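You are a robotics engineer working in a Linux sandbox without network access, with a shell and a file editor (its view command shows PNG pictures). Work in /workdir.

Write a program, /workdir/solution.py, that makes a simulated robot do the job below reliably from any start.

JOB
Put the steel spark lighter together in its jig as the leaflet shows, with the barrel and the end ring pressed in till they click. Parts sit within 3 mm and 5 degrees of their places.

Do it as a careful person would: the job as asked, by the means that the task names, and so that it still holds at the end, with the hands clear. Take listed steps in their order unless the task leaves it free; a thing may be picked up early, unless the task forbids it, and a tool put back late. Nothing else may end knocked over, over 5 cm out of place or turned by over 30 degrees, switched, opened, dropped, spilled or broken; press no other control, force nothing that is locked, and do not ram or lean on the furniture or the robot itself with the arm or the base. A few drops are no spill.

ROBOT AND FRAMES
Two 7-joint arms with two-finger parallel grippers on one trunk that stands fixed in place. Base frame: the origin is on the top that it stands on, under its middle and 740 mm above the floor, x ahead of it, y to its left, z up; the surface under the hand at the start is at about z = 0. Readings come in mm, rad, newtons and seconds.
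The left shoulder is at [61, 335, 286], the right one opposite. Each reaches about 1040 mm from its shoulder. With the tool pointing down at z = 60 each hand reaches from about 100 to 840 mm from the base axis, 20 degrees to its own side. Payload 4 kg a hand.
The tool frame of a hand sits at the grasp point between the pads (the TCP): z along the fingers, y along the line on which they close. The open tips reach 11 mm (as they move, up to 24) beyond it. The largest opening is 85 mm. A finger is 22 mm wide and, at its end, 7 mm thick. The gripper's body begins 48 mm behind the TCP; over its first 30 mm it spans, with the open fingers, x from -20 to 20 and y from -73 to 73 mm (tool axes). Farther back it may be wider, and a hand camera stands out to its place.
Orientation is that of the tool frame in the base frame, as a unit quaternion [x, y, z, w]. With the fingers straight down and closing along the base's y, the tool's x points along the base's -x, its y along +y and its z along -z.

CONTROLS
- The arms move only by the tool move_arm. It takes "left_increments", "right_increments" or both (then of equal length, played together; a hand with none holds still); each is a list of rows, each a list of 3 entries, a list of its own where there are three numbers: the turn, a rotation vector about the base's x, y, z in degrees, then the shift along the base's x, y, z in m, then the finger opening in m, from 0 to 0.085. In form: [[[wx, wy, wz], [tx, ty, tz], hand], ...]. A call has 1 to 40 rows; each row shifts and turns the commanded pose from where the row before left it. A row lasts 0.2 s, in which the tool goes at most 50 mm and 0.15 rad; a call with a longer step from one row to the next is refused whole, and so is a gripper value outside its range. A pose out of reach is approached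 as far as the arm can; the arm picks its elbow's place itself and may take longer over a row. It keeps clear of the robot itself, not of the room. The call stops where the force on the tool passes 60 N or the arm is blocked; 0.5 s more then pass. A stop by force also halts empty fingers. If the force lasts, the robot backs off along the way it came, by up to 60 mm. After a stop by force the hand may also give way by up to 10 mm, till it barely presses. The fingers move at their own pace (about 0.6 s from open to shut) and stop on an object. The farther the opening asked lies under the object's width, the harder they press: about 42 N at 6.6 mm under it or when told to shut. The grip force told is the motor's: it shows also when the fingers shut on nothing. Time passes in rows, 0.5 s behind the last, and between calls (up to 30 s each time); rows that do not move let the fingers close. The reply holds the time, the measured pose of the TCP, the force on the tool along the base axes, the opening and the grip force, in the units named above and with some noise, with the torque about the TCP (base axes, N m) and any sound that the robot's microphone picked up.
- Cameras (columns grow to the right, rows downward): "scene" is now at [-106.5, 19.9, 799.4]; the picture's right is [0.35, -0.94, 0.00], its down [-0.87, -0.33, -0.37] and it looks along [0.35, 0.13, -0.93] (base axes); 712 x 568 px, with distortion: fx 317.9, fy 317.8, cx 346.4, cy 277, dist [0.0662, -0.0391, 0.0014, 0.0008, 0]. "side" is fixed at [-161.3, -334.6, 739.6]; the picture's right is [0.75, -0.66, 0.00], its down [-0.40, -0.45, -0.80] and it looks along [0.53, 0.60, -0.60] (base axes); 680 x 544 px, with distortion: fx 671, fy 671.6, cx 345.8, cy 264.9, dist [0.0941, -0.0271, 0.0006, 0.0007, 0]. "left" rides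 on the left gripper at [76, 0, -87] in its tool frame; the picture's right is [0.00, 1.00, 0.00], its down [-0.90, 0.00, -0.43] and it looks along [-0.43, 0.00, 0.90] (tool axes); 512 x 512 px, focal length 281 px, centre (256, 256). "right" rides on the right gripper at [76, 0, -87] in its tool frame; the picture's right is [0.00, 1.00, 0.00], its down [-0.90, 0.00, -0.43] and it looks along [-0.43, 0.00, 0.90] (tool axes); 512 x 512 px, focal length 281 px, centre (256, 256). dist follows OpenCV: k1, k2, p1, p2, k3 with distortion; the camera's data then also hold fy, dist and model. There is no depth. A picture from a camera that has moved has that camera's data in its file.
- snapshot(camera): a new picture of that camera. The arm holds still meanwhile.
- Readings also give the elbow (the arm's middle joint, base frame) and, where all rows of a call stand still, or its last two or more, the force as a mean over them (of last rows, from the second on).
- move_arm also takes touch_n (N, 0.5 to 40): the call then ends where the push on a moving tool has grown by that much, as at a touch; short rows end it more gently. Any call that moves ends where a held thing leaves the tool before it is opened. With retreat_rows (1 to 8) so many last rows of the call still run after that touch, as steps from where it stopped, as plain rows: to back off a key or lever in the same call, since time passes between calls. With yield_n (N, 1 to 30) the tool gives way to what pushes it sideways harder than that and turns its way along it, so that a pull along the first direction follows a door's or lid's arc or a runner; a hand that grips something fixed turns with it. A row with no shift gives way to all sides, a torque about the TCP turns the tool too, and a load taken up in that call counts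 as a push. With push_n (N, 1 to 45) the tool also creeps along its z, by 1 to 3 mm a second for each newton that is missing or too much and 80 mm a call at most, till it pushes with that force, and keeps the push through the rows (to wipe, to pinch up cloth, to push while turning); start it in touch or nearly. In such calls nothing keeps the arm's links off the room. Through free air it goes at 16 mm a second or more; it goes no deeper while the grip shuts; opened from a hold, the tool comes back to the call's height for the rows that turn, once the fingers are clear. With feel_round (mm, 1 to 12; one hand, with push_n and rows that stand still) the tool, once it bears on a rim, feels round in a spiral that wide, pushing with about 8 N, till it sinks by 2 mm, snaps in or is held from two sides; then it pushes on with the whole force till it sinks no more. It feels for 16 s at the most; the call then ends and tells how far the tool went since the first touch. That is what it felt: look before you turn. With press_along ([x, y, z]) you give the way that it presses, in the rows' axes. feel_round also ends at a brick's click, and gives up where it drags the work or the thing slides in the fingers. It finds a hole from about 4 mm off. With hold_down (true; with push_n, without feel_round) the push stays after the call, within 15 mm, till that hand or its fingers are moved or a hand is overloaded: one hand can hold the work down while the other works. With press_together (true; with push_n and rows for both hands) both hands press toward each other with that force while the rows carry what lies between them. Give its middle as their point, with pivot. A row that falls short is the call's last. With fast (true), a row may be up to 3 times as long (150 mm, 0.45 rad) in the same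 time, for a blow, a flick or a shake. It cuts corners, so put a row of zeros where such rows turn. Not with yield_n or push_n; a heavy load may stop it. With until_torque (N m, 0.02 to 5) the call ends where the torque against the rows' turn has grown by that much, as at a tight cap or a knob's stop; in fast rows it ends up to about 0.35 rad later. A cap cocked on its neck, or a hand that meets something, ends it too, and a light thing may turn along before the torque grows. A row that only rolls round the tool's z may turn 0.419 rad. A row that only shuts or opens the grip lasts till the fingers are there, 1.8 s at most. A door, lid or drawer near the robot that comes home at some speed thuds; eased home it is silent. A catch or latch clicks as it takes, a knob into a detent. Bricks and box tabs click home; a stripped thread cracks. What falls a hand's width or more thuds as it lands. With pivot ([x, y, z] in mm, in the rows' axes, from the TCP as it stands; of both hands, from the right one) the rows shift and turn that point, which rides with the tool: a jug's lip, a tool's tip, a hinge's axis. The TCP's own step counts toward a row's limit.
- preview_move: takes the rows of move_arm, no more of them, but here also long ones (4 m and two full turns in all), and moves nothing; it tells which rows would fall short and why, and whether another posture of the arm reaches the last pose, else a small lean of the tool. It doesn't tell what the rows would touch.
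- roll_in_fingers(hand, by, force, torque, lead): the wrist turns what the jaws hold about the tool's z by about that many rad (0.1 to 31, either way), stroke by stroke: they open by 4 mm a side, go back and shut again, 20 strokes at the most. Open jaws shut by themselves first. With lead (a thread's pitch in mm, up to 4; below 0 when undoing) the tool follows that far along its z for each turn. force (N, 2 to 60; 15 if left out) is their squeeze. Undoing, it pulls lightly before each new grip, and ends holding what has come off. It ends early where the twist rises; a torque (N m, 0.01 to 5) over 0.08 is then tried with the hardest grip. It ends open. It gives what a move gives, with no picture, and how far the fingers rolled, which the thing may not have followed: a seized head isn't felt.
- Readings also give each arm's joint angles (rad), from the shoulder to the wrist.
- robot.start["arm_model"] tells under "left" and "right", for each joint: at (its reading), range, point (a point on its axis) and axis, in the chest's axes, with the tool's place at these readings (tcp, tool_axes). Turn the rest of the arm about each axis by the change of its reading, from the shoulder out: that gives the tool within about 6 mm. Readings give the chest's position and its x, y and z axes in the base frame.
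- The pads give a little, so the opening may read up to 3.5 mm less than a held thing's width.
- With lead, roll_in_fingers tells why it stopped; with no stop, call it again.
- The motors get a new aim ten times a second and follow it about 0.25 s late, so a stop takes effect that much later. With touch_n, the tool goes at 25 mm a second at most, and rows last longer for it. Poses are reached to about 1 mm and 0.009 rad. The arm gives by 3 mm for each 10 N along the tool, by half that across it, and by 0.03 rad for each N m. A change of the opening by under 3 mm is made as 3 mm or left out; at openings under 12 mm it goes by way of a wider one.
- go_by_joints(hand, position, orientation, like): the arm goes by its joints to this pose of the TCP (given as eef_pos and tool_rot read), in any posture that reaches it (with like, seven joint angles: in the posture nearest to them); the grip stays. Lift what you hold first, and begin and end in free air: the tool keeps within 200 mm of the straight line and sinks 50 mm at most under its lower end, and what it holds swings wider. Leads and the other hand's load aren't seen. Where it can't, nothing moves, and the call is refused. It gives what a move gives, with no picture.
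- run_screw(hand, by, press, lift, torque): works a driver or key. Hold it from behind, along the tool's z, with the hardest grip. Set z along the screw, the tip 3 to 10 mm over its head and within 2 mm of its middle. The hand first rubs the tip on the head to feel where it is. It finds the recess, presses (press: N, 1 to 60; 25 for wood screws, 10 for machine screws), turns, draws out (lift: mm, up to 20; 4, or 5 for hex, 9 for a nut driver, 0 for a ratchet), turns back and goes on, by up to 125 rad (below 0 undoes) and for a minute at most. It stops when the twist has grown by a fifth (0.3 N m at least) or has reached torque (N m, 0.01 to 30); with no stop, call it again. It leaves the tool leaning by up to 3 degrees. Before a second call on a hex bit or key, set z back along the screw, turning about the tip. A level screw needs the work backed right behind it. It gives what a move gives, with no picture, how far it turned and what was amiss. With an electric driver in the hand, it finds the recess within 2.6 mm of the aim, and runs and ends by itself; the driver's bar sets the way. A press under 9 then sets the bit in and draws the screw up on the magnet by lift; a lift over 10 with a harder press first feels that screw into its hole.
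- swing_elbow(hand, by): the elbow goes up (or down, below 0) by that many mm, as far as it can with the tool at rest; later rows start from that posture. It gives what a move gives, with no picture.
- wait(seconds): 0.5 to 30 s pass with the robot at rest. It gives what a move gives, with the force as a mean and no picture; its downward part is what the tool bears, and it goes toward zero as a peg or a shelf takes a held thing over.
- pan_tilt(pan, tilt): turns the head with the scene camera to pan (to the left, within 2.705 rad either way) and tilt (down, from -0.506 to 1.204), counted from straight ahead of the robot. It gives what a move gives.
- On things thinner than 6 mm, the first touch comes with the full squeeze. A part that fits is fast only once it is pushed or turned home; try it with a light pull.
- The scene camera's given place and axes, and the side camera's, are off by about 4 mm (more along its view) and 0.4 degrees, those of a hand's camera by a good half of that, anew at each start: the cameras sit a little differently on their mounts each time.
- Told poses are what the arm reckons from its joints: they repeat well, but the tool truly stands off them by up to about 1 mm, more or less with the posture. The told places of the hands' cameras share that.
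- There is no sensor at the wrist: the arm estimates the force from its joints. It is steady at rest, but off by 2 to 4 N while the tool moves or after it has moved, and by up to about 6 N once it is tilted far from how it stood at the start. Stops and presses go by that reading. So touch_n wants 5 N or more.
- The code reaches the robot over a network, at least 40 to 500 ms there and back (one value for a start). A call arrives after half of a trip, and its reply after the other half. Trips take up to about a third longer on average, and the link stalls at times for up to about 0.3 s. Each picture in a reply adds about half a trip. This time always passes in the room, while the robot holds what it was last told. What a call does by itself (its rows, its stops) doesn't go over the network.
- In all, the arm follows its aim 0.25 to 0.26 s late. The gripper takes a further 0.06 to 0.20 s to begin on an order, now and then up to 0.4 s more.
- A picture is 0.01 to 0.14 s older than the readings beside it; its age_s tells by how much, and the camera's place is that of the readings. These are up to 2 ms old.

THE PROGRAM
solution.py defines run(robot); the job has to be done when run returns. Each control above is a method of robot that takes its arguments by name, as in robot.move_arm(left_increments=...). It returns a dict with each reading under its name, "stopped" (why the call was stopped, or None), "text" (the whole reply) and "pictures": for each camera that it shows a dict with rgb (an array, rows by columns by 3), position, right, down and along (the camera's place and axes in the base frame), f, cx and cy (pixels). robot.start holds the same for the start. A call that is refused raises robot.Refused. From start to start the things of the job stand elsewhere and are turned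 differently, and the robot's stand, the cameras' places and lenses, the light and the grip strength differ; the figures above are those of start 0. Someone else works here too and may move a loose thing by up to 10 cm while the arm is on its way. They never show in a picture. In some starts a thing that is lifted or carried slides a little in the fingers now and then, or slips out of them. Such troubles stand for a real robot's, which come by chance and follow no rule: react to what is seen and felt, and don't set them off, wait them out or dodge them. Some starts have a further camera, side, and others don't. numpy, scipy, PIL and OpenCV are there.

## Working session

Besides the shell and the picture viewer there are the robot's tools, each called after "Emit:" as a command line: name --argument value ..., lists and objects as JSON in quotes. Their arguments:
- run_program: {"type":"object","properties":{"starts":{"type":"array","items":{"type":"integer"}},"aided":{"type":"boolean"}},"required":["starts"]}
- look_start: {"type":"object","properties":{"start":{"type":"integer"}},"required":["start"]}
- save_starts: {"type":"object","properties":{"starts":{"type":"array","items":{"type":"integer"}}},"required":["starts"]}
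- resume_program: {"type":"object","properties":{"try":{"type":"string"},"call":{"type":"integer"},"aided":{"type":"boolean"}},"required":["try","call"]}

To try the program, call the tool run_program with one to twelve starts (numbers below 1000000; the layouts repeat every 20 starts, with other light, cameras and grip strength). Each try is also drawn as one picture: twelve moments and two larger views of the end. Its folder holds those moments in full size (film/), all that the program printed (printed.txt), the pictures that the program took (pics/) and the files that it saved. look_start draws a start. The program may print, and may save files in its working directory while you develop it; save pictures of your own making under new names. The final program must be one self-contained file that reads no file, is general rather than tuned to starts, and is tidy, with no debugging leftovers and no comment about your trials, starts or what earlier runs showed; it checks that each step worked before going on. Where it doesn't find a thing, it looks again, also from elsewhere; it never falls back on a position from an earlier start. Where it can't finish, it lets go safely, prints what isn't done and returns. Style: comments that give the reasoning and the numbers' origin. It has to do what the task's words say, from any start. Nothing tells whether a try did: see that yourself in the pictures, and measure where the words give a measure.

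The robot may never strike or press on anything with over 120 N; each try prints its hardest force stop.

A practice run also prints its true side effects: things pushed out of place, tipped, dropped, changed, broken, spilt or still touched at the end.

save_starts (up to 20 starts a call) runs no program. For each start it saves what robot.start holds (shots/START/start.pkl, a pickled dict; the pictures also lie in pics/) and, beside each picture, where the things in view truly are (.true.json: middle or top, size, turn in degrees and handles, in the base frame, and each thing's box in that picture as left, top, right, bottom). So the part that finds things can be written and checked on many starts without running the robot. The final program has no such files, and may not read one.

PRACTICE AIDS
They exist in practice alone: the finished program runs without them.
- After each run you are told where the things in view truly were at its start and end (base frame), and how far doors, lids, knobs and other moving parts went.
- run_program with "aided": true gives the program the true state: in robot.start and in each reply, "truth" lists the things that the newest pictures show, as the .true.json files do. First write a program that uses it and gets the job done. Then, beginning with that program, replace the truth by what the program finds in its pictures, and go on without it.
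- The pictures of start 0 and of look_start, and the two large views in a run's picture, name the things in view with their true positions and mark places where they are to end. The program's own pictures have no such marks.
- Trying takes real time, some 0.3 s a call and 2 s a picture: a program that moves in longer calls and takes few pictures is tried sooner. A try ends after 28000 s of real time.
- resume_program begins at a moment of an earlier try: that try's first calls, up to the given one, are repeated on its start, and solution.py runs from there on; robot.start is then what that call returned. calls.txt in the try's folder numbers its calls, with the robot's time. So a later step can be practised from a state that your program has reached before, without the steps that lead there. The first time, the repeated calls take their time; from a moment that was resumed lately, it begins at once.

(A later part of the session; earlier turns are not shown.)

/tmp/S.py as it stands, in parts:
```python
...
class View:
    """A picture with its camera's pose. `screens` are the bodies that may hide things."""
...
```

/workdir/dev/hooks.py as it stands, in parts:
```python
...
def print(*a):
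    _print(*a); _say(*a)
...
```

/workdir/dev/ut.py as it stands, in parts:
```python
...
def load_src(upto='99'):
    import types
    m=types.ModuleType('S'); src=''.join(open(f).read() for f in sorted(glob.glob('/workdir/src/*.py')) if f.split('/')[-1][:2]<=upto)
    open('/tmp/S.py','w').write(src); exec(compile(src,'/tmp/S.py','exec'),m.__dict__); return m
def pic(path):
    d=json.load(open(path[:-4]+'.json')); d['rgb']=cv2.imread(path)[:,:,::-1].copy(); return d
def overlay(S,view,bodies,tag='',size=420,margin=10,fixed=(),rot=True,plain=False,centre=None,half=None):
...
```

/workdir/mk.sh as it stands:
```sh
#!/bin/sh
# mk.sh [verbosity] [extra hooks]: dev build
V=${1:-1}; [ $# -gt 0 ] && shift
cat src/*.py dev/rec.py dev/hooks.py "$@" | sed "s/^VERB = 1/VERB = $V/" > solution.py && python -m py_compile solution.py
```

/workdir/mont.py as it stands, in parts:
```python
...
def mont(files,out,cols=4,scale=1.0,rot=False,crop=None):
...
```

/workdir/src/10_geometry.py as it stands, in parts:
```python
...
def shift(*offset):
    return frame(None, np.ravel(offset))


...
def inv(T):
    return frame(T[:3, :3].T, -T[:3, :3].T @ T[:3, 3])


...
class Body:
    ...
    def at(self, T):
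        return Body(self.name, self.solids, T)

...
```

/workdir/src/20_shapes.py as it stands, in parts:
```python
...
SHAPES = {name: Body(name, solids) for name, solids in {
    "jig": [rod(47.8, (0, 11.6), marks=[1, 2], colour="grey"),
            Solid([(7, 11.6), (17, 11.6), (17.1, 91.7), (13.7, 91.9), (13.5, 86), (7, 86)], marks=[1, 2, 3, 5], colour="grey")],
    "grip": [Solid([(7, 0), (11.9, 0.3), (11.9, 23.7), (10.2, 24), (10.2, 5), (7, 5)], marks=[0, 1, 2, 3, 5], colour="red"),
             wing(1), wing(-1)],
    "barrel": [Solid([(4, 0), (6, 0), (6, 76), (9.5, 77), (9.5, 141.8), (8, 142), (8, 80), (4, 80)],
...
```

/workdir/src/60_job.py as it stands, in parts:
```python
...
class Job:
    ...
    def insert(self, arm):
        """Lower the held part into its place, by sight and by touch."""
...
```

View /workdir/runs/036_start200/film.png

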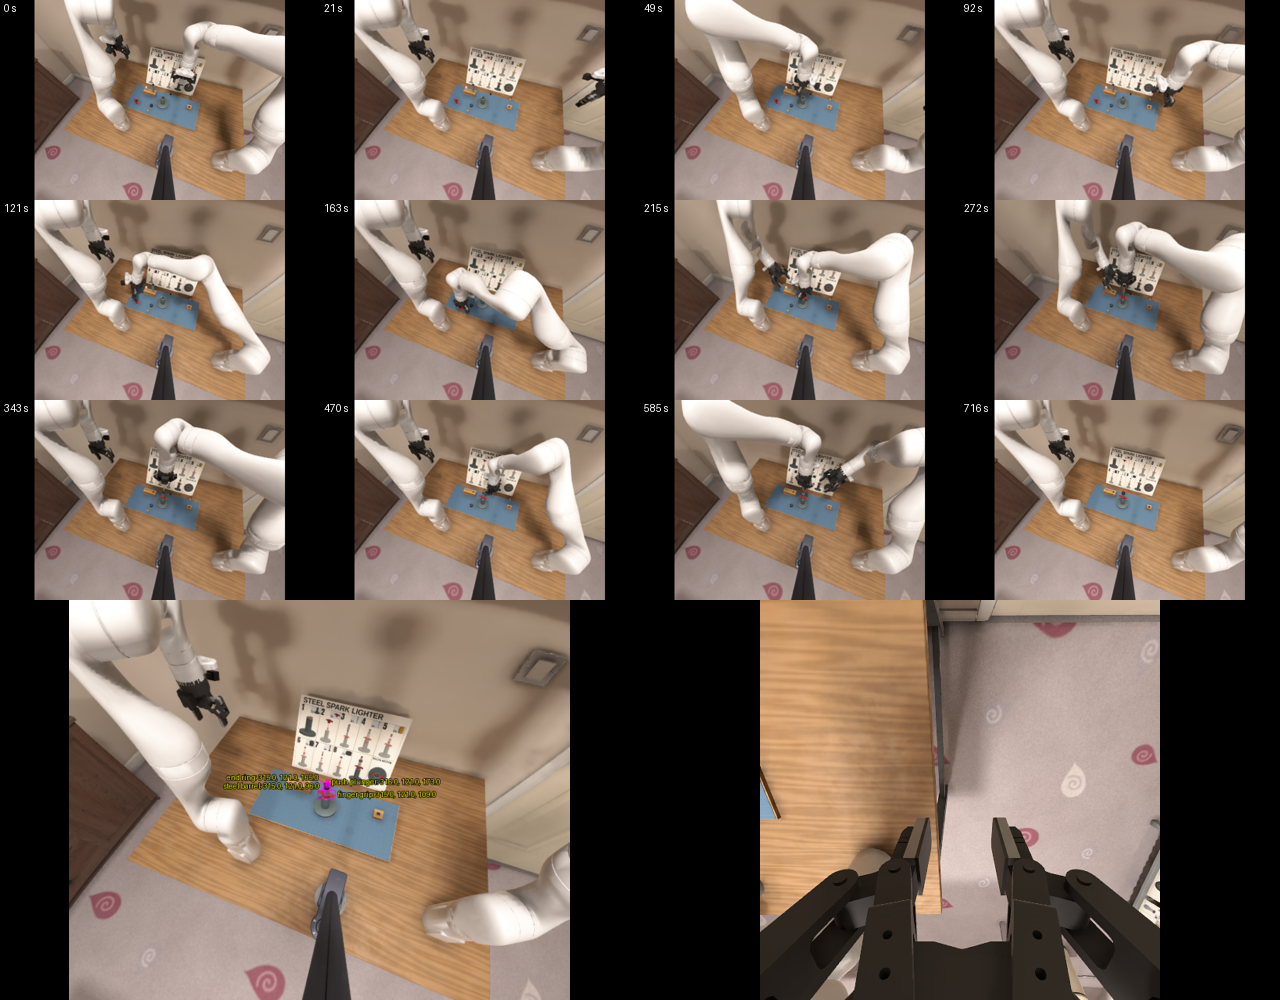

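```bash
cd /workdir; cp solution.py /workdir/dev/sol_v036.py; cat runs/034_start118/printed.txt | head -40; tail -30 runs/034_start118/trace.txt; ls runs/034_start118; grep -n "" runs/034_start118/calls.txt | sed -n 1,5p
```

```text
   #207 t=471 ['heard: thud', 'stopped in row 8 (left hand): the held thing left the tool; the commanded pose is now the measured one']
Setback with the slug: the slug slipped out of the fingers.
Setback with the slug: no grasp reaches the slug.
Setback with the slug: no grasp reaches the slug.
Setback with the slug: no grasp reaches the slug.
Setback with the slug: no grasp reaches the slug.
Setback with the slug: no grasp reaches the slug.
Setback with the slug: no grasp reaches the slug.
Setback with the slug: no grasp reaches the slug.
Not done: the slug couldn't be put in its place. Not in the jig: slug, plunger, ring.
END t=831 calls=333 cpu=127
#185 t422  sight crystal h 136.0 off [ 1.23 -0.65] tilt 0.4 wing 0.7 sup [0.58 0.5  0.56 0.45] e[ 0.6 -1.   1.3]/1
#185 t422  gate ('barrel', 142) True h 136.0 F [-0.4  0.  -0.5] looks 3
#193 t439  bore crystal True 0.552
#200 t454 inspect slug left [ 445. -181.    8.] tilt 0 e[-0.8  0.4  0.7]/0
#206 t468  pick left cost 0.5 lean 0 pitch 0 gap 14.1
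#207 t471    #207 t=471 ['heard: thud', 'stopped in row 8 (left hand): the held thing left the tool; the commanded pose is now the measured one']
#207 t471 Setback with the slug: the slug slipped out of the fingers.
#216 t492 survey 2 missing []
#225 t516 inspect slug left [ 459. -133.    7.] tilt 93 e[-0.6 -0.   0.1]/90
#225 t516 Setback with the slug: no grasp reaches the slug.
#234 t544 survey 2 missing []
#241 t564 inspect slug left [ 459. -133.    7.] tilt 92 e[-0.7  0.  -0. ]/90
#241 t564 Setback with the slug: no grasp reaches the slug.
#250 t591 survey 2 missing []
#257 t609 inspect slug left [ 459. -133.    7.] tilt 87 e[-0.6  0.2  0.1]/90
#257 t609 Setback with the slug: no grasp reaches the slug.
#266 t635 survey 2 missing []
#274 t658 inspect slug left [ 459. -133.    7.] tilt 93 e[-0.5  0.1  0.1]/90
#274 t658 Setback with the slug: no grasp reaches the slug.
#283 t685 survey 2 missing []
#291 t708 inspect slug left [ 459. -133.    7.] tilt 91 e[-0.7  0.1 -0. ]/90
#291 t708 Setback with the slug: no grasp reaches the slug.
#300 t735 survey 2 missing []
#308 t758 inspect slug left [ 459. -133.    7.] tilt 87 e[-0.8  0.1  0.1]/90
#308 t758 Setback with the slug: no grasp reaches the slug.
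#317 t785 survey 2 missing []
#325 t805 inspect slug left [ 459. -133.    7.] tilt 87 e[-0.7  0.1  0.2]/90
#325 t805 Setback with the slug: no grasp reaches the slug.
#325 t805 Not done: the slug couldn't be put in its place. Not in the jig: slug, plunger, ring.
#333 t831 END t=831 calls=333 cpu=127
calls.txt
film
film.png
log.pkl
pics
printed.txt
solution.py
trace.txt
1:1 0.9 s move_arm
2:2 2.7 s move_arm
3:3 5.6 s move_arm
4:4 8.2 s move_arm
5:5 10.8 s move_arm
```

```bash
cd /workdir; cat > dev/mkresume.py <<'EOF'
"""mkresume.py RUN CALL placed,... -> /tmp/resume.py (dev hook that restores the job's state)"""
import sys,pickle,numpy as np
run,n,placed=sys.argv[1],int(sys.argv[2]),sys.argv[3].split(',')
L=pickle.load(open(f'runs/{run}/log.pkl','rb'))
sc=[e for e in L if e[0]=='scene' and e[2]<=n]
world={b[0]:b[1].tolist() for b in sc[-1][4]}
mounts={}
for e in sc:
    if e[1]=='survey':
        for v in e[3]: mounts[v['n'][1]]=(np.linalg.inv(v['told'])@v['T']).tolist()
open('/tmp/resume.py','w').write(f'''
def _prep(job):
    for k,T in {world!r}.items(): job.world[k]=SHAPES[k].at(np.array(T))
    for a in job.arms: a.mount=np.array({mounts!r}[a.side])
    job.placed={[p for p in placed if p]!r}
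Job.prepare=_prep
_persist=Job.persist
Job.persist=lambda j,action,name: None if name in {placed!r} and action.__name__!='straighten' else _persist(j,action,name)
''')
print(list(world),list(mounts))
EOF
python dev/mkresume.py 034_start118 216 grip,barrel,electrode,crystal; ./mk.sh 2 /tmp/resume.py; sed -n 205,218p runs/034_start118/calls.txt
```

```text
['table', 'robot', 'board', 'leaflet', 'wall', 'grip', 'barrel', 'jig', 'plunger', 'ring', 'slug'] ['left', 'right']
205 466.0 s move_arm
206 468.2 s move_arm
207 470.8 s move_arm
208 472.6 s move_arm
209 476.8 s move_arm
210 477.9 s move_arm
211 481.8 s move_arm
212 484.7 s move_arm
213 487.9 s move_arm
214 488.2 s snapshot
215 491.9 s move_arm
216 492.2 s snapshot
217 500.5 s move_arm
218 503.5 s move_arm
```

Emit:
resume_program --try "034_start118" --call 215 --aided true

```text
start 118: the program ran to its end; ended at 858 s after 162 calls; force stops 0; side effects: none; picture: runs/037_start118/film.png
truly, at the start (base frame, mm): finger grip middle [411.0, 218.0, 23.0], turned 20.0 degrees; long electrode middle [368.0, 128.0, 54.0], turned -90.0 degrees; piezo crystal middle [248.0, -213.0, 20.0], turned -21.0 degrees; striker slug middle [446.0, -181.0, 7.0], turned -43.0 degrees; push plunger middle [385.0, -257.0, 37.0], turned -152.0 degrees; steel barrel middle [367.0, 68.0, 82.0], turned -90.0 degrees; end ring middle [266.0, 77.0, 17.0], turned -20.0 degrees; spark lighter leaflet middle [565.0, -30.0, 133.0], turned -90.0 degrees; upright jig middle [315.0, -30.0, 57.0], turned -90.0 degrees; spark lighter board middle [305.0, -30.0, 28.0], turned -90.0 degrees
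truly, at the end (base frame, mm): finger grip middle [315.0, -30.0, 109.0], turned 90.0 degrees; long electrode middle [315.0, -30.0, 72.0], turned -83.0 degrees; piezo crystal middle [315.0, -30.0, 124.0], turned -14.0 degrees; striker slug middle [315.0, -30.0, 140.0], turned -124.0 degrees; push plunger middle [315.0, -30.0, 173.0], turned -110.0 degrees; steel barrel middle [315.0, -30.0, 96.0], turned -60.0 degrees; end ring middle [315.0, -30.0, 165.0], turned -19.0 degrees
The lighter is put together, and the barrel and the ring have clicked.
END t=858 calls=162 cpu=57
```

```bash
cd /workdir; head -30 runs/037_start118/trace.txt
```

```text
#4 t495 survey 2 missing []
#13 t515 inspect slug left [ 459. -133.    7.] tilt 92 e[-0.5  0.1  0.1]/90
#19 t546  pick left cost 4.7 lean 10 pitch 87 gap 18.5
#26 t568  set down left ['<lambda>'] F [ 0.5 -0.8 -1.2]
#30 t574 inspect slug left [ 268. -131.   19.] tilt 86 e[ 0.1 -0.5  0.6]/90
#36 t589  pick left cost 6.5 lean 4 pitch 90 gap 13.7
#44 t610  sight slug h 163.9 off [-0.89 -2.12] tilt 3.3 wing 0.0 sup [0.6  0.45 0.67 0.51] e[0.7 0.7 0.7]/178
#47 t614  sight slug h 150.1 off [ 0.08 -0.62] tilt 0.6 wing -0.1 sup [0.56 0.5  0.66 0.46] e[-0.1  0.8  1.4]/177
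#51 t621  sight slug h 137.4 off [-0.31 -2.04] tilt 0.3 wing 0.1 sup [0.61 0.55 0.68 0.52] e[-1.  -0.3 -0. ]/176
#51 t621  gate ('barrel', 142) True h 137.4 F [ 0.3  0.6 -2. ] looks 2
#60 t641  bore slug True 0.000
#68 t660 inspect plunger right [ 386. -258.   37.] tilt 0 e[ 0.8 -1.4 -0. ]/0
#76 t683  pick left cost 1.5 lean 0 pitch 0 gap 10.7
#81 t693  sight plunger h 162.3 off [0.37 1.27] tilt 0.5 wing 0.2 sup [0.56 0.49 0.49 0.48] e[-0.2  0.6 -0.2]/0
#84 t699  sight plunger h 150.8 off [-0.12  0.53] tilt 0.3 wing 0.3 sup [0.57 0.51 0.5  0.51] e[-0.7  0.4  0.3]/1
#91 t712  sight plunger h 124.6 off [ 0.18 -0.03] tilt 0.6 wing 0.2 sup [0.58 0.52 0.46 0.49] e[ 0.4 -0.6  2.1]/0
#91 t712  gate ('barrel', 142) True h 124.6 F [1.1 0.3 6.6] looks 2
#95 t721  sight plunger h 123.1 off [0.38 0.14] tilt 0.6 wing 0.3 sup [0.56 0.49 0.47 0.52] e[-0.  -0.3  0.7]/1
#103 t737  sight plunger h 120.8 off [0.23 0.15] tilt 0.5 wing 0.2 sup [0.56 0.49 0.46 0.48] e[ 0.2 -0.5  0.5]/1
#103 t737  press plunger []
#110 t755 inspect ring right [268.  76.  17.] tilt 0 e[ 1.6 -1.2 -0.2]/0
#116 t769  pick right cost 1.7 lean 0 pitch 0 gap 24.4
#122 t782  sight ring h 198.9 off [0.08 0.11] tilt 0.2 wing -0.3 sup [0.52 0.47 0.5  0.47 0.65] e[-0.4 -0.8  0.4]/0
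#126 t790  sight ring h 175.4 off [1.43 0.43] tilt 0.2 wing -0.3 sup [0.53 0.48 0.52 0.41 0.56] e[-0.2 -0.8  0.4]/0
#128 t797  gate ('plunger', 168) True h 161.7 F [-1.9 -0.2  2.2] looks 1
#131 t799  sight ring h 148.5 off [0.   0.29] tilt 0.1 wing -0.8 sup [0.53 0.48 0.55 0.53 0.47] e[ 0.3 -0.8  0.1]/0
#134 t808  gate ('barrel', 142) True h 135.1 F [-0.5  0.4  3.4] looks 1
#138 t812  sight ring h 136.0 off [-0.02  0.15] tilt 0.7 wing -0.3 sup [0.52 0.45 0.48 0.54 0.63] e[-0.3 -0.9  1. ]/0
#146 t831  sight ring h 135.0 off [ 0.14 -0.13] tilt 0.8 wing -0.0 sup [0.52 0.47 0.54 0.53 0.62] e[ 0.3 -0.7  0.9]/0
#146 t831  press ring ['heard: snap']
```

```bash
cd /workdir; cat src/*.py > solution.py; cmp solution.py dev/sol_v036.py && echo same
```

```text
same
```

Emit:
run_program --starts '[201,207]' --aided false

```text
start 201: the program ran to its end; ended at 653 s after 339 calls; force stops 0; side effects: none; picture: runs/038_start201/film.png
truly, at the start (base frame, mm): finger grip middle [208.0, 187.0, 12.0], turned 90.0 degrees; long electrode middle [418.0, 178.0, 54.0], turned -90.0 degrees; piezo crystal middle [486.0, 68.0, 9.0], turned -84.0 degrees; striker slug middle [374.0, -244.0, 18.0], turned 158.0 degrees; push plunger middle [380.0, -54.0, 37.0], turned 80.0 degrees; steel barrel middle [417.0, 118.0, 82.0], turned -90.0 degrees; end ring middle [290.0, -167.0, 17.0], turned 57.0 degrees; upright jig middle [365.0, 20.0, 57.0], turned -90.0 degrees; spark lighter leaflet middle [617.0, 28.0, 133.0], turned -89.0 degrees; spark lighter board middle [355.0, 20.0, 28.0], turned -90.0 degrees; drip dish middle [460.0, -345.0, 758.0], turned -90.0 degrees
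truly, at the end (base frame, mm): finger grip middle [365.0, 20.0, 109.0], turned -89.0 degrees; long electrode middle [365.0, 20.0, 72.0], turned -125.0 degrees; piezo crystal middle [365.0, 20.0, 124.0], turned 157.0 degrees; striker slug middle [365.0, 19.0, 140.0], turned 151.0 degrees; push plunger middle [366.0, 19.0, 173.0], turned 110.0 degrees; steel barrel middle [365.0, 20.0, 96.0], turned -76.0 degrees; end ring middle [365.0, 20.0, 165.0], turned 57.0 degrees
The lighter is put together, and the barrel and the ring have clicked.

start 207: the program ran to its end; ended at 661 s after 333 calls; force stops 0; side effects: none; picture: runs/038_start207/film.png
truly, at the start (base frame, mm): finger grip middle [251.0, 335.0, 23.0], turned -35.0 degrees; long electrode middle [318.0, 278.0, 54.0], turned -90.0 degrees; piezo crystal middle [161.0, 47.0, 20.0], turned -103.0 degrees; striker slug middle [357.0, 9.0, 18.0], turned -102.0 degrees; push plunger middle [402.0, 116.0, 15.0], turned 85.0 degrees; steel barrel middle [317.0, 218.0, 82.0], turned -90.0 degrees; end ring middle [339.0, 158.0, 17.0], turned 9.0 degrees; spark lighter leaflet middle [516.0, 82.0, 133.0], turned -89.0 degrees; upright jig middle [265.0, 120.0, 57.0], turned -90.0 degrees; spark lighter board middle [255.0, 120.0, 28.0], turned -90.0 degrees
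truly, at the end (base frame, mm): finger grip middle [265.0, 121.0, 109.0], turned -90.0 degrees; long electrode middle [265.0, 120.0, 72.0], turned -30.0 degrees; piezo crystal middle [265.0, 120.0, 124.0], turned -101.0 degrees; striker slug middle [265.0, 121.0, 140.0], turned -95.0 degrees; push plunger middle [265.0, 121.0, 173.0], turned -161.0 degrees; steel barrel middle [265.0, 121.0, 96.0], turned -30.0 degrees; end ring middle [265.0, 121.0, 165.0], turned 10.0 degrees
The lighter is put together, and the barrel and the ring have clicked.
```

Emit:
run_program --starts '[209,211]' --aided false

```text
start 209: the program ran to its end; ended at 704 s after 352 calls; force stops 0; side effects: none; picture: runs/039_start209/film.png
truly, at the start (base frame, mm): finger grip middle [243.0, 58.0, 23.0], turned -127.0 degrees; long electrode middle [418.0, 128.0, 54.0], turned -90.0 degrees; piezo crystal middle [467.0, 53.0, 20.0], turned 121.0 degrees; striker slug middle [438.0, -101.0, 18.0], turned 96.0 degrees; push plunger middle [455.0, -167.0, 37.0], turned 94.0 degrees; steel barrel middle [417.0, 68.0, 82.0], turned -90.0 degrees; end ring middle [255.0, -130.0, 17.0], turned 176.0 degrees; upright jig middle [365.0, -30.0, 57.0], turned -90.0 degrees; spark lighter board middle [355.0, -30.0, 28.0], turned -90.0 degrees; spark lighter leaflet middle [599.0, -34.0, 133.0], turned -87.0 degrees
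truly, at the end (base frame, mm): finger grip middle [366.0, -30.0, 109.0], turned -91.0 degrees; long electrode middle [366.0, -31.0, 72.0], turned -112.0 degrees; piezo crystal middle [366.0, -30.0, 124.0], turned 99.0 degrees; striker slug middle [365.0, -30.0, 140.0], turned 112.0 degrees; push plunger middle [366.0, -31.0, 173.0], turned 124.0 degrees; steel barrel middle [366.0, -30.0, 96.0], turned -76.0 degrees; end ring middle [366.0, -30.0, 165.0], turned 175.0 degrees
Setback with the crystal: the crystal is no longer where it was.
The lighter is put together, and the barrel and the ring have clicked.

start 211: the program ran to its end; ended at 652 s after 333 calls; force stops 0; side effects: none; picture: runs/039_start211/film.png
truly, at the start (base frame, mm): finger grip middle [244.0, -176.0, 23.0], turned -120.0 degrees; long electrode middle [418.0, 178.0, 54.0], turned -90.0 degrees; piezo crystal middle [329.0, 137.0, 20.0], turned -168.0 degrees; striker slug middle [431.0, -78.0, 18.0], turned 137.0 degrees; push plunger middle [384.0, -159.0, 37.0], turned 140.0 degrees; steel barrel middle [417.0, 118.0, 82.0], turned -90.0 degrees; end ring middle [264.0, -16.0, 17.0], turned 32.0 degrees; upright jig middle [365.0, 20.0, 57.0], turned -90.0 degrees; spark lighter board middle [355.0, 20.0, 28.0], turned -90.0 degrees; spark lighter leaflet middle [609.0, -14.0, 133.0], turned -90.0 degrees
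truly, at the end (base frame, mm): finger grip middle [365.0, 20.0, 109.0], turned -89.0 degrees; long electrode middle [365.0, 21.0, 72.0], turned -120.0 degrees; piezo crystal middle [365.0, 20.0, 124.0], turned -175.0 degrees; striker slug middle [365.0, 20.0, 140.0], turned 128.0 degrees; push plunger middle [366.0, 19.0, 173.0], turned -175.0 degrees; steel barrel middle [365.0, 20.0, 96.0], turned -78.0 degrees; end ring middle [365.0, 20.0, 165.0], turned 41.0 degrees
The lighter is put together, and the barrel and the ring have clicked.
```

```bash
cd /workdir; cmp solution.py dev/sol_v036.py && echo same; ls runs | tail -8
```

```text
same
035_start67
036_start200
036_start203
037_start118
038_start201
038_start207
039_start209
039_start211
```

Emit:
run_program --starts '[210,212]' --aided false

```text
start 210: the program ran to its end; ended at 702 s after 344 calls; force stops 0; side effects: none; picture: runs/040_start210/film.png
truly, at the start (base frame, mm): finger grip middle [330.0, 115.0, 23.0], turned -5.0 degrees; long electrode middle [418.0, 78.0, 54.0], turned -90.0 degrees; piezo crystal middle [302.0, -4.0, 20.0], turned -138.0 degrees; striker slug middle [495.0, -299.0, 7.0], turned -22.0 degrees; push plunger middle [502.0, -215.0, 13.0], turned -70.0 degrees; steel barrel middle [417.0, 18.0, 82.0], turned -90.0 degrees; end ring middle [226.0, -210.0, 12.0], turned 153.0 degrees; upright jig middle [365.0, -80.0, 57.0], turned -90.0 degrees; spark lighter leaflet middle [619.0, -96.0, 133.0], turned -90.0 degrees; spark lighter board middle [355.0, -80.0, 28.0], turned -90.0 degrees
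truly, at the end (base frame, mm): finger grip middle [366.0, -80.0, 109.0], turned 90.0 degrees; long electrode middle [366.0, -80.0, 72.0], turned -67.0 degrees; piezo crystal middle [365.0, -80.0, 124.0], turned -105.0 degrees; striker slug middle [366.0, -80.0, 140.0], turned -133.0 degrees; push plunger middle [365.0, -80.0, 173.0], turned -155.0 degrees; steel barrel middle [366.0, -80.0, 96.0], turned -120.0 degrees; end ring middle [366.0, -80.0, 165.0], turned -126.0 degrees
The lighter is put together, and the barrel and the ring have clicked.

start 212: the program ran to its end; ended at 850 s after 352 calls; force stops 0; side effects: none; picture: runs/040_start212/film.png
truly, at the start (base frame, mm): finger grip middle [271.0, 182.0, 23.0], turned -104.0 degrees; long electrode middle [418.0, 128.0, 54.0], turned -90.0 degrees; piezo crystal middle [265.0, 105.0, 20.0], turned -57.0 degrees; striker slug middle [365.0, -191.0, 18.0], turned -135.0 degrees; push plunger middle [495.0, -231.0, 26.0], turned 160.0 degrees; steel barrel middle [417.0, 68.0, 82.0], turned -90.0 degrees; end ring middle [315.0, -320.0, 12.0], turned 124.0 degrees; spark lighter leaflet middle [622.0, -23.0, 133.0], turned -90.0 degrees; upright jig middle [365.0, -30.0, 57.0], turned -90.0 degrees; spark lighter board middle [355.0, -30.0, 28.0], turned -90.0 degrees
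truly, at the end (base frame, mm): finger grip middle [366.0, -29.0, 109.0], turned -90.0 degrees; long electrode middle [365.0, -29.0, 72.0], turned -65.0 degrees; piezo crystal middle [365.0, -30.0, 124.0], turned -72.0 degrees; striker slug middle [365.0, -29.0, 140.0], turned -145.0 degrees; push plunger middle [366.0, -29.0, 173.0], turned -171.0 degrees; steel barrel middle [366.0, -29.0, 96.0], turned -75.0 degrees; end ring middle [366.0, -29.0, 165.0], turned 96.0 degrees
Setback with the ring: the ring is no longer where it was.
The lighter is put together, and the barrel and the ring have clicked.
```

Emit:
run_program --starts '[213,217]' --aided false

```text
start 213: the program ran to its end; ended at 1790 s after 719 calls; force stops 0; side effects: none; picture: runs/041_start213/film.png
truly, at the start (base frame, mm): finger grip middle [274.0, 151.0, 23.0], turned 165.0 degrees; long electrode middle [368.0, 228.0, 54.0], turned -90.0 degrees; piezo crystal middle [200.0, -136.0, 20.0], turned -117.0 degrees; striker slug middle [455.0, 41.0, 7.0], turned 84.0 degrees; push plunger middle [396.0, -158.0, 37.0], turned -43.0 degrees; steel barrel middle [367.0, 168.0, 82.0], turned -90.0 degrees; end ring middle [434.0, 108.0, 12.0], turned 154.0 degrees; spark lighter leaflet middle [565.0, 70.0, 133.0], turned -90.0 degrees; upright jig middle [315.0, 70.0, 57.0], turned -90.0 degrees; spark lighter board middle [305.0, 70.0, 28.0], turned -90.0 degrees
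truly, at the end (base frame, mm): finger grip middle [315.0, 71.0, 109.0], turned -90.0 degrees; piezo crystal middle [315.0, 72.0, 124.0], turned -99.0 degrees; striker slug middle [315.0, 71.0, 140.0], turned -175.0 degrees; push plunger middle [315.0, 70.0, 173.0], turned -4.0 degrees; steel barrel middle [315.0, 71.0, 96.0], turned -136.0 degrees; end ring middle [315.0, 71.0, 165.0], turned -79.0 degrees
Setback with the grip: the grip slipped out of the fingers.
Setback with the grip: no grasp reaches the grip.
Setback with the grip: no grasp reaches the grip.
Setback with the grip: no grasp reaches the grip.
Setback with the grip: no grasp reaches the grip.
Setback with the grip: the grip slipped out of the fingers.
Setback with the slug: the slug is no longer where it was.
The lighter is put together, and the barrel and the ring have clicked.

start 217: the program ran to its end; ended at 659 s after 343 calls; force stops 0; side effects: none; picture: runs/041_start217/film.png
truly, at the start (base frame, mm): finger grip middle [462.0, 99.0, 23.0], turned 15.0 degrees; long electrode middle [418.0, 228.0, 54.0], turned -90.0 degrees; piezo crystal middle [293.0, 71.0, 20.0], turned 85.0 degrees; striker slug middle [324.0, -45.0, 18.0], turned 157.0 degrees; push plunger middle [448.0, -82.0, 37.0], turned 136.0 degrees; steel barrel middle [417.0, 168.0, 82.0], turned -90.0 degrees; end ring middle [279.0, 2.0, 17.0], turned 156.0 degrees; spark lighter leaflet middle [613.0, 71.0, 133.0], turned -90.0 degrees; upright jig middle [365.0, 70.0, 57.0], turned -90.0 degrees; spark lighter board middle [355.0, 70.0, 28.0], turned -90.0 degrees
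truly, at the end (base frame, mm): finger grip middle [365.0, 70.0, 109.0], turned -89.0 degrees; long electrode middle [365.0, 70.0, 72.0], turned -122.0 degrees; piezo crystal middle [365.0, 69.0, 124.0], turned 126.0 degrees; striker slug middle [365.0, 69.0, 140.0], turned 162.0 degrees; push plunger middle [366.0, 70.0, 173.0], turned 123.0 degrees; steel barrel middle [365.0, 70.0, 96.0], turned -84.0 degrees; end ring middle [365.0, 70.0, 165.0], turned 138.0 degrees
The lighter is put together, and the barrel and the ring have clicked.
```

View /workdir/runs/041_start213/film.png

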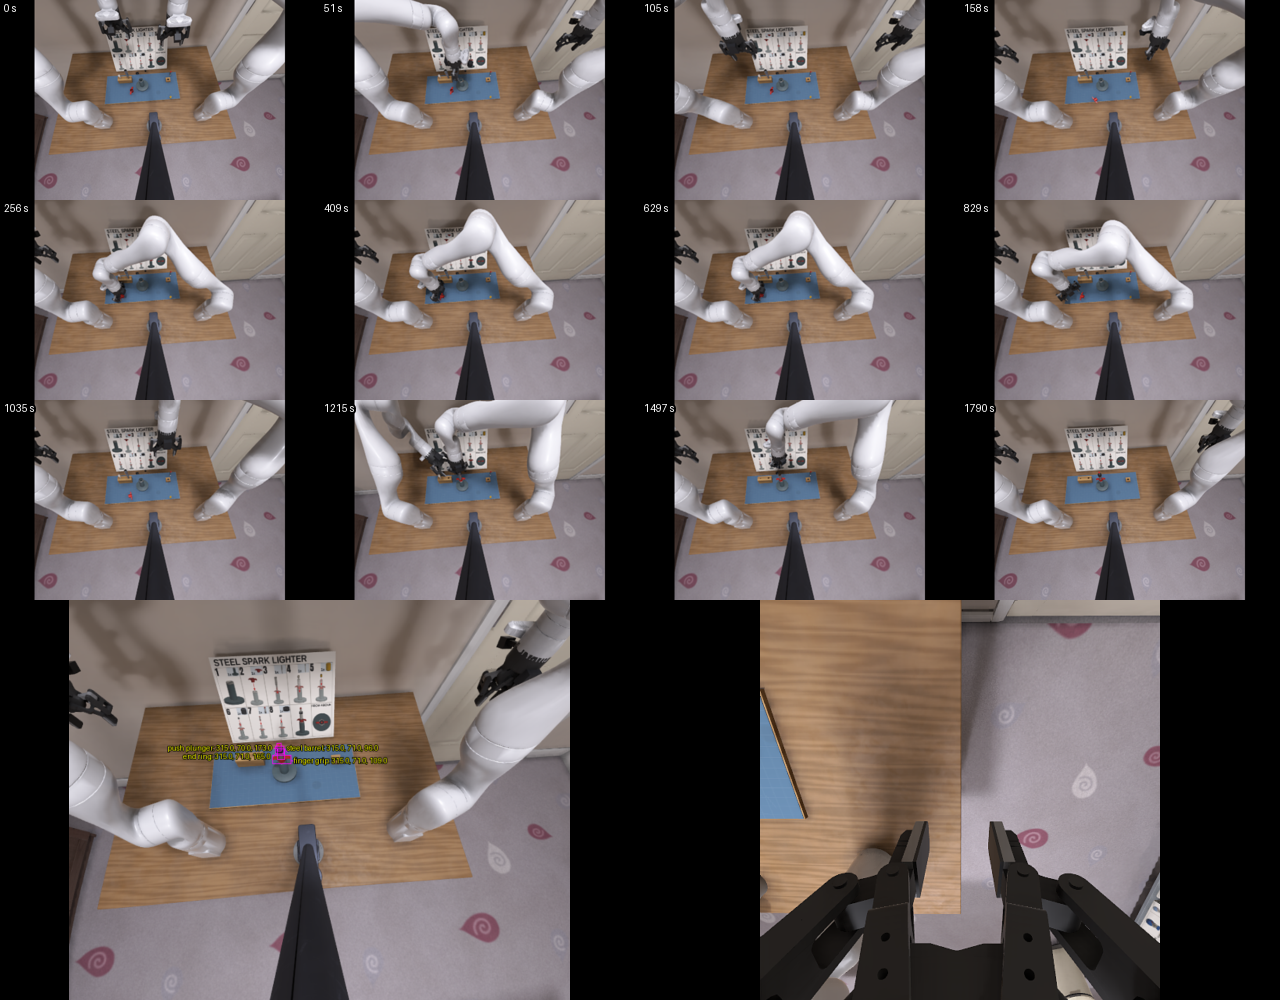

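```bash
cd /workdir; ls runs/041_start213/pics | grep png | head -80 | tr '\n' ' '; echo; awk '{printf "%s:%s:%s ", $1,$2,substr($4,1,4)}' runs/041_start213/calls.txt | cut -c1-6000; cat pics.py mont.py
```

```text
000_left.png 000_right.png 000_scene.png 000_side.png 015_left.png 018_right.png 025_left.png 029_left.png 033_left.png 039_right.png 044_right.png 050_right.png 057_left.png 059_right.png 063_right.png 066_right.png 070_right.png 086_left.png 089_right.png 095_right.png 098_right.png 100_right.png 113_right.png 116_right.png 118_right.png 131_right.png 133_right.png 136_right.png 148_right.png 150_right.png 153_right.png 170_left.png 172_right.png 176_right.png 178_right.png 180_right.png 192_right.png 194_right.png 197_right.png 209_right.png 211_right.png 213_right.png 225_right.png 227_right.png 230_right.png 246_left.png 248_right.png 252_right.png 254_right.png 256_right.png 268_right.png 270_right.png 272_right.png 284_right.png 286_right.png 288_right.png 300_right.png 302_right.png 304_right.png 320_left.png 323_right.png 326_right.png 328_right.png 331_right.png 343_right.png 345_right.png 347_right.png 359_right.png 361_right.png 363_right.png 374_right.png 377_right.png 379_right.png 395_left.png 397_right.png 400_right.png 402_right.png 409_right.png 424_right.png 426_right.png 
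1:1.8:move 2:3.6:move 3:7.0:move 4:10.1:move 5:13.4:move 6:16.3:move 7:19.1:move 8:21.9:move 9:24.8:move 10:28.2:move 11:28.7:snap 12:33.1:move 13:33.5:snap 14:38.4:move 15:41.6:move 16:44.6:move 17:47.6:move 18:48.0:snap 19:51.4:move 20:54.5:move 21:55.0:snap 22:58.4:move 23:61.5:move 24:61.9:snap 25:65.2:move 26:68.0:move 27:72.8:move 28:73.2:snap 29:76.7:move 30:79.8:move 31:81.8:swin 32:82.2:snap 33:85.7:move 34:88.8:move 35:90.9:swin 36:91.3:snap 37:95.1:move 38:98.1:move 39:101.2:move 40:104.6:move 41:105.0:snap 42:109.4:move 43:109.8:snap 44:115.9:move 45:119.6:move 46:120.0:snap 47:122.9:move 48:123.2:snap 49:128.3:move 50:131.1:move 51:131.5:snap 52:133.9:move 53:136.6:move 54:138.5:move 55:140.9:move 56:145.3:move 57:147.8:move 58:149.7:move 59:150.8:move 60:154.3:move 61:157.7:move 62:160.8:move 63:164.2:move 64:164.7:snap 65:169.7:move 66:170.1:snap 67:180.3:move 68:183.4:move 69:186.3:move 70:188.3:swin 71:188.7:snap 72:191.8:move 73:192.3:snap 74:197.5:move 75:197.9:snap 76:200.2:move 77:203.5:move 78:205.2:move 79:207.5:move 80:213.4:move 81:215.9:move 82:219.4:move 83:221.1:move 84:223.9:move 85:227.3:move 86:227.7:snap 87:230.6:move 88:231.1:snap 89:235.8:move 90:236.2:snap 91:238.6:move 92:241.3:move 93:243.2:move 94:245.5:move 95:249.7:move 96:252.2:move 97:255.8:move 98:257.5:move 99:260.2:move 100:263.5:move 101:263.9:snap 102:267.1:move 103:267.5:snap 104:272.0:move 105:272.4:snap 106:274.8:move 107:277.5:move 108:279.4:move 109:281.7:move 110:285.9:move 111:288.4:move 112:291.8:move 113:293.7:move 114:296.4:move 115:299.8:move 116:300.2:snap 117:303.4:move 118:303.9:snap 119:308.3:move 120:308.7:snap 121:310.9:move 122:313.6:move 123:315.6:move 124:317.8:move 125:322.1:move 126:324.6:move 127:328.1:move 128:329.8:move 129:332.5:move 130:333.6:move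 131:338.9:move 132:342.6:move 133:346.1:move 134:349.5:move 135:349.9:snap 136:354.6:move 137:355.0:snap 138:360.4:move 139:364.4:move 140:364.9:snap 141:368.0:move 142:368.4:snap 143:372.7:move 144:373.1:snap 145:375.5:move 146:378.2:move 147:380.1:move 148:382.4:move 149:386.9:move 150:389.5:move 151:393.0:move 152:394.7:move 153:397.4:move 154:400.8:move 155:401.2:snap 156:404.3:move 157:404.7:snap 158:409.2:move 159:409.7:snap 160:411.8:move 161:414.6:move 162:416.3:move 163:418.6:move 164:423.0:move 165:425.5:move 166:429.1:move 167:431.0:move 168:433.8:move 169:437.1:move 170:437.5:snap 171:440.7:move 172:441.1:snap 173:445.4:move 174:445.8:snap 175:448.2:move 176:451.0:move 177:452.9:move 178:455.2:move 179:459.4:move 180:462.0:move 181:465.5:move 182:467.2:move 183:470.0:move 184:473.4:move 185:473.8:snap 186:476.7:move 187:477.2:snap 188:481.7:move 189:482.3:snap 190:484.6:move 191:487.4:move 192:489.1:move 193:491.5:move 194:495.7:move 195:498.2:move 196:501.8:move 197:503.6:move 198:506.4:move 199:507.4:move 200:512.8:move 201:516.6:move 202:520.1:move 203:523.5:move 204:523.9:snap 205:528.6:move 206:529.0:snap 207:534.5:move 208:538.5:move 209:538.9:snap 210:541.8:move 211:542.2:snap 212:546.6:move 213:547.1:snap 214:549.5:move 215:552.2:move 216:554.2:move 217:556.5:move 218:560.9:move 219:563.4:move 220:566.9:move 221:568.6:move 222:571.4:move 223:574.6:move 224:575.0:snap 225:578.0:move 226:578.4:snap 227:582.8:move 228:583.3:snap 229:585.7:move 230:588.4:move 231:590.3:move 232:592.6:move 233:596.8:move 234:599.3:move 235:602.8:move 236:604.6:move 237:607.3:move 238:610.6:move 239:611.0:snap 240:614.1:move 241:614.6:snap 242:619.3:move 243:619.7:snap 244:622.1:move 245:624.8:move 246:626.8:move 247:629.0:move 248:633.2:move 249:635.7:move 250:639.2:move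 251:641.0:move 252:643.6:move 253:647.0:move 254:647.4:snap 255:651.3:move 256:651.7:snap 257:656.5:move 258:657.0:snap 259:659.4:move 260:662.1:move 261:664.5:move 262:666.9:move 263:671.4:move 264:673.9:move 265:677.4:move 266:679.2:move 267:681.8:move 268:683.0:move 269:688.4:move 270:692.0:move 271:695.5:move 272:698.9:move 273:699.3:snap 274:704.1:move 275:704.5:snap 276:710.0:move 277:713.9:move 278:714.3:snap 279:717.4:move 280:717.8:snap 281:722.6:move 282:724.2:swin 283:724.6:snap 284:727.0:move 285:729.8:move 286:731.5:move 287:733.8:move 288:738.1:move 289:740.6:move 290:744.2:move 291:745.9:move 292:748.6:move 293:752.0:move 294:752.4:snap 295:755.5:move 296:756.0:snap 297:761.0:move 298:761.5:snap 299:763.7:move 300:766.4:move 301:768.2:move 302:770.5:move 303:774.8:move 304:777.4:move 305:780.9:move 306:782.7:move 307:785.4:move 308:788.6:move 309:789.0:snap 310:791.9:move 311:792.3:snap 312:797.1:move 313:797.5:snap 314:800.0:move 315:802.9:move 316:804.7:move 317:807.0:move 318:811.3:move 319:813.8:move 320:817.7:move 321:819.4:move 322:822.1:move 323:825.4:move 324:825.9:snap 325:828.8:move 326:829.1:snap 327:834.3:move 328:834.7:snap 329:837.1:move 330:839.7:move 331:841.6:move 332:843.9:move 333:848.2:move 334:850.6:move 335:854.2:move 336:855.9:move 337:858.6:move 338:859.7:move 339:865.0:move 340:868.6:move 341:872.1:move 342:875.6:move 343:876.0:snap 344:880.6:move 345:881.0:snap 346:886.4:move 347:890.3:move 348:890.7:snap 349:893.5:move 350:893.9:snap 351:904.7:move 352:907.7:move 353:909.5:swin 354:912.4:move 355:915.5:move 356:917.4:swin 357:917.8:snap 358:920.2:move 359:923.3:move 360:925.2:move 361:927.6:move 362:932.4:move 363:935.4:move 364:938.3:move 365:942.2:move 366:944.7:move 367:948.2:move 368:949.9:move 369:952.6:move 370:955.5:move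 371:955.9:snap 372:958.7:move 373:959.1:snap 374:964.7:move 375:968.2:move 376:970.2:swin 377:974.9:go_b 378:978.3:move 379:980.9:move 380:983.9:move 381:985.5:swin 382:986.0:snap 383:988.2:move 384:991.1:move 385:993.0:move 386:995.3:move 387:1001.2:move 388:1003.9:move 389:1005.6:move 390:1011.3:move 391:1012.4:move 392:1016.2:move 393:1019.1:move 394:1019.5:snap 395:1024.0:move 396:1024.4:snap 397:1034.5:move 398:1037.2:move 399:1039.7:move 400:1040.1:snap 401:1043.0:move 402:1043.4:snap 403:1047.9:move 404:1051.4:move 405:1054.7:move 406:1057.8:move 407:1058.2:snap 408:1060.4:move 409:106
"""pics.py RUN lo hi x y z half [size cols]: crops of the program's pictures, without a log"""
import sys; sys.path.insert(0,'dev')
from ut import *
S=load_src(); d=sorted(glob.glob('runs/*'+sys.argv[1]))[-1]; lo,hi=int(sys.argv[2]),int(sys.argv[3]); c=np.array(list(map(float,sys.argv[4:7]))); half=float(sys.argv[7])
size=int(sys.argv[8]) if len(sys.argv)>8 else 300
snaps=[int(l.split()[0]) for l in open(d+'/calls.txt') if 'snapshot' in l and l.split()[0].isdigit()]
fs=[f for f in sorted(glob.glob(d+'/pics/*.png'),key=lambda f:int(f.split('/')[-1].split('_')[0])) if '/000_' not in f]
ims=[]
for n,f in zip(snaps,fs):
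    if lo<=n<=hi:
        v=S.View(pic(f)); ims.append(overlay(S,v,[S.SHAPES['jig'].at(S.shift(*c[:2],11))],'%d %s'%(n,f[-9:-4]),size,centre=v.project(c),half=half*v.scale(c) if half else 256,plain=True))
mont(ims,'a.png',int(sys.argv[9]) if len(sys.argv)>9 else 6)
import sys,cv2,numpy as np
def mont(files,out,cols=4,scale=1.0,rot=False,crop=None):
    ims=[]
    for f in files:
        im=cv2.imread(f) if isinstance(f,str) else f
        if crop: im=im[crop[1]:crop[3],crop[0]:crop[2]]
        if rot: im=im[::-1,::-1]
        im=cv2.resize(im,None,fx=scale,fy=scale,interpolation=cv2.INTER_CUBIC)
        if isinstance(f,str): cv2.putText(im,f.split('/')[-1][:-4],(4,16),0,.55,(0,255,255),1)
        ims.append(im)
    h=max(i.shape[0] for i in ims);w=max(i.shape[1] for i in ims)
    rows=(len(ims)+cols-1)//cols
    M=np.zeros((rows*h,cols*w,3),np.uint8)
    for k,i in enumerate(ims): M[k//cols*h:k//cols*h+i.shape[0],k%cols*w:k%cols*w+i.shape[1]]=i
    cv2.imwrite(out,M)
```

```bash
cd /workdir; export OMP_NUM_THREADS=1; python - <<'EOF'
import sys; sys.path.insert(0,'dev')
from ut import *
S=load_src(); d='runs/041_start213'
snaps=[int(l.split()[0]) for l in open(d+'/calls.txt') if 'snapshot' in l and l.split()[0].isdigit()]
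fs=[f for f in sorted(glob.glob(d+'/pics/*.png'),key=lambda f:int(f.split('/')[-1].split('_')[0])) if '/000_' not in f]
F=dict(zip(snaps,fs)); ims=[]
for n in (71,73,75,86,88,90,101,103,105,116,118,120,324,326,328,348,350,357,371,373,382,400,402,407):
    p=pic(F[n]); v=S.View(p); red=np.uint8(v.colours['red']>.5)
    k,l,st,c=cv2.connectedComponentsWithStats(red); i=1+np.argmax(st[1:,4])
    ims.append(overlay(S,v,[S.SHAPES['jig'].at(S.shift(300,0,11))],'%d %s'%(n,F[n][-9:-4]),210,centre=c[i],half=75,plain=True))
mont(ims,'a.png',6)
EOF
```

```text
(no output)
```

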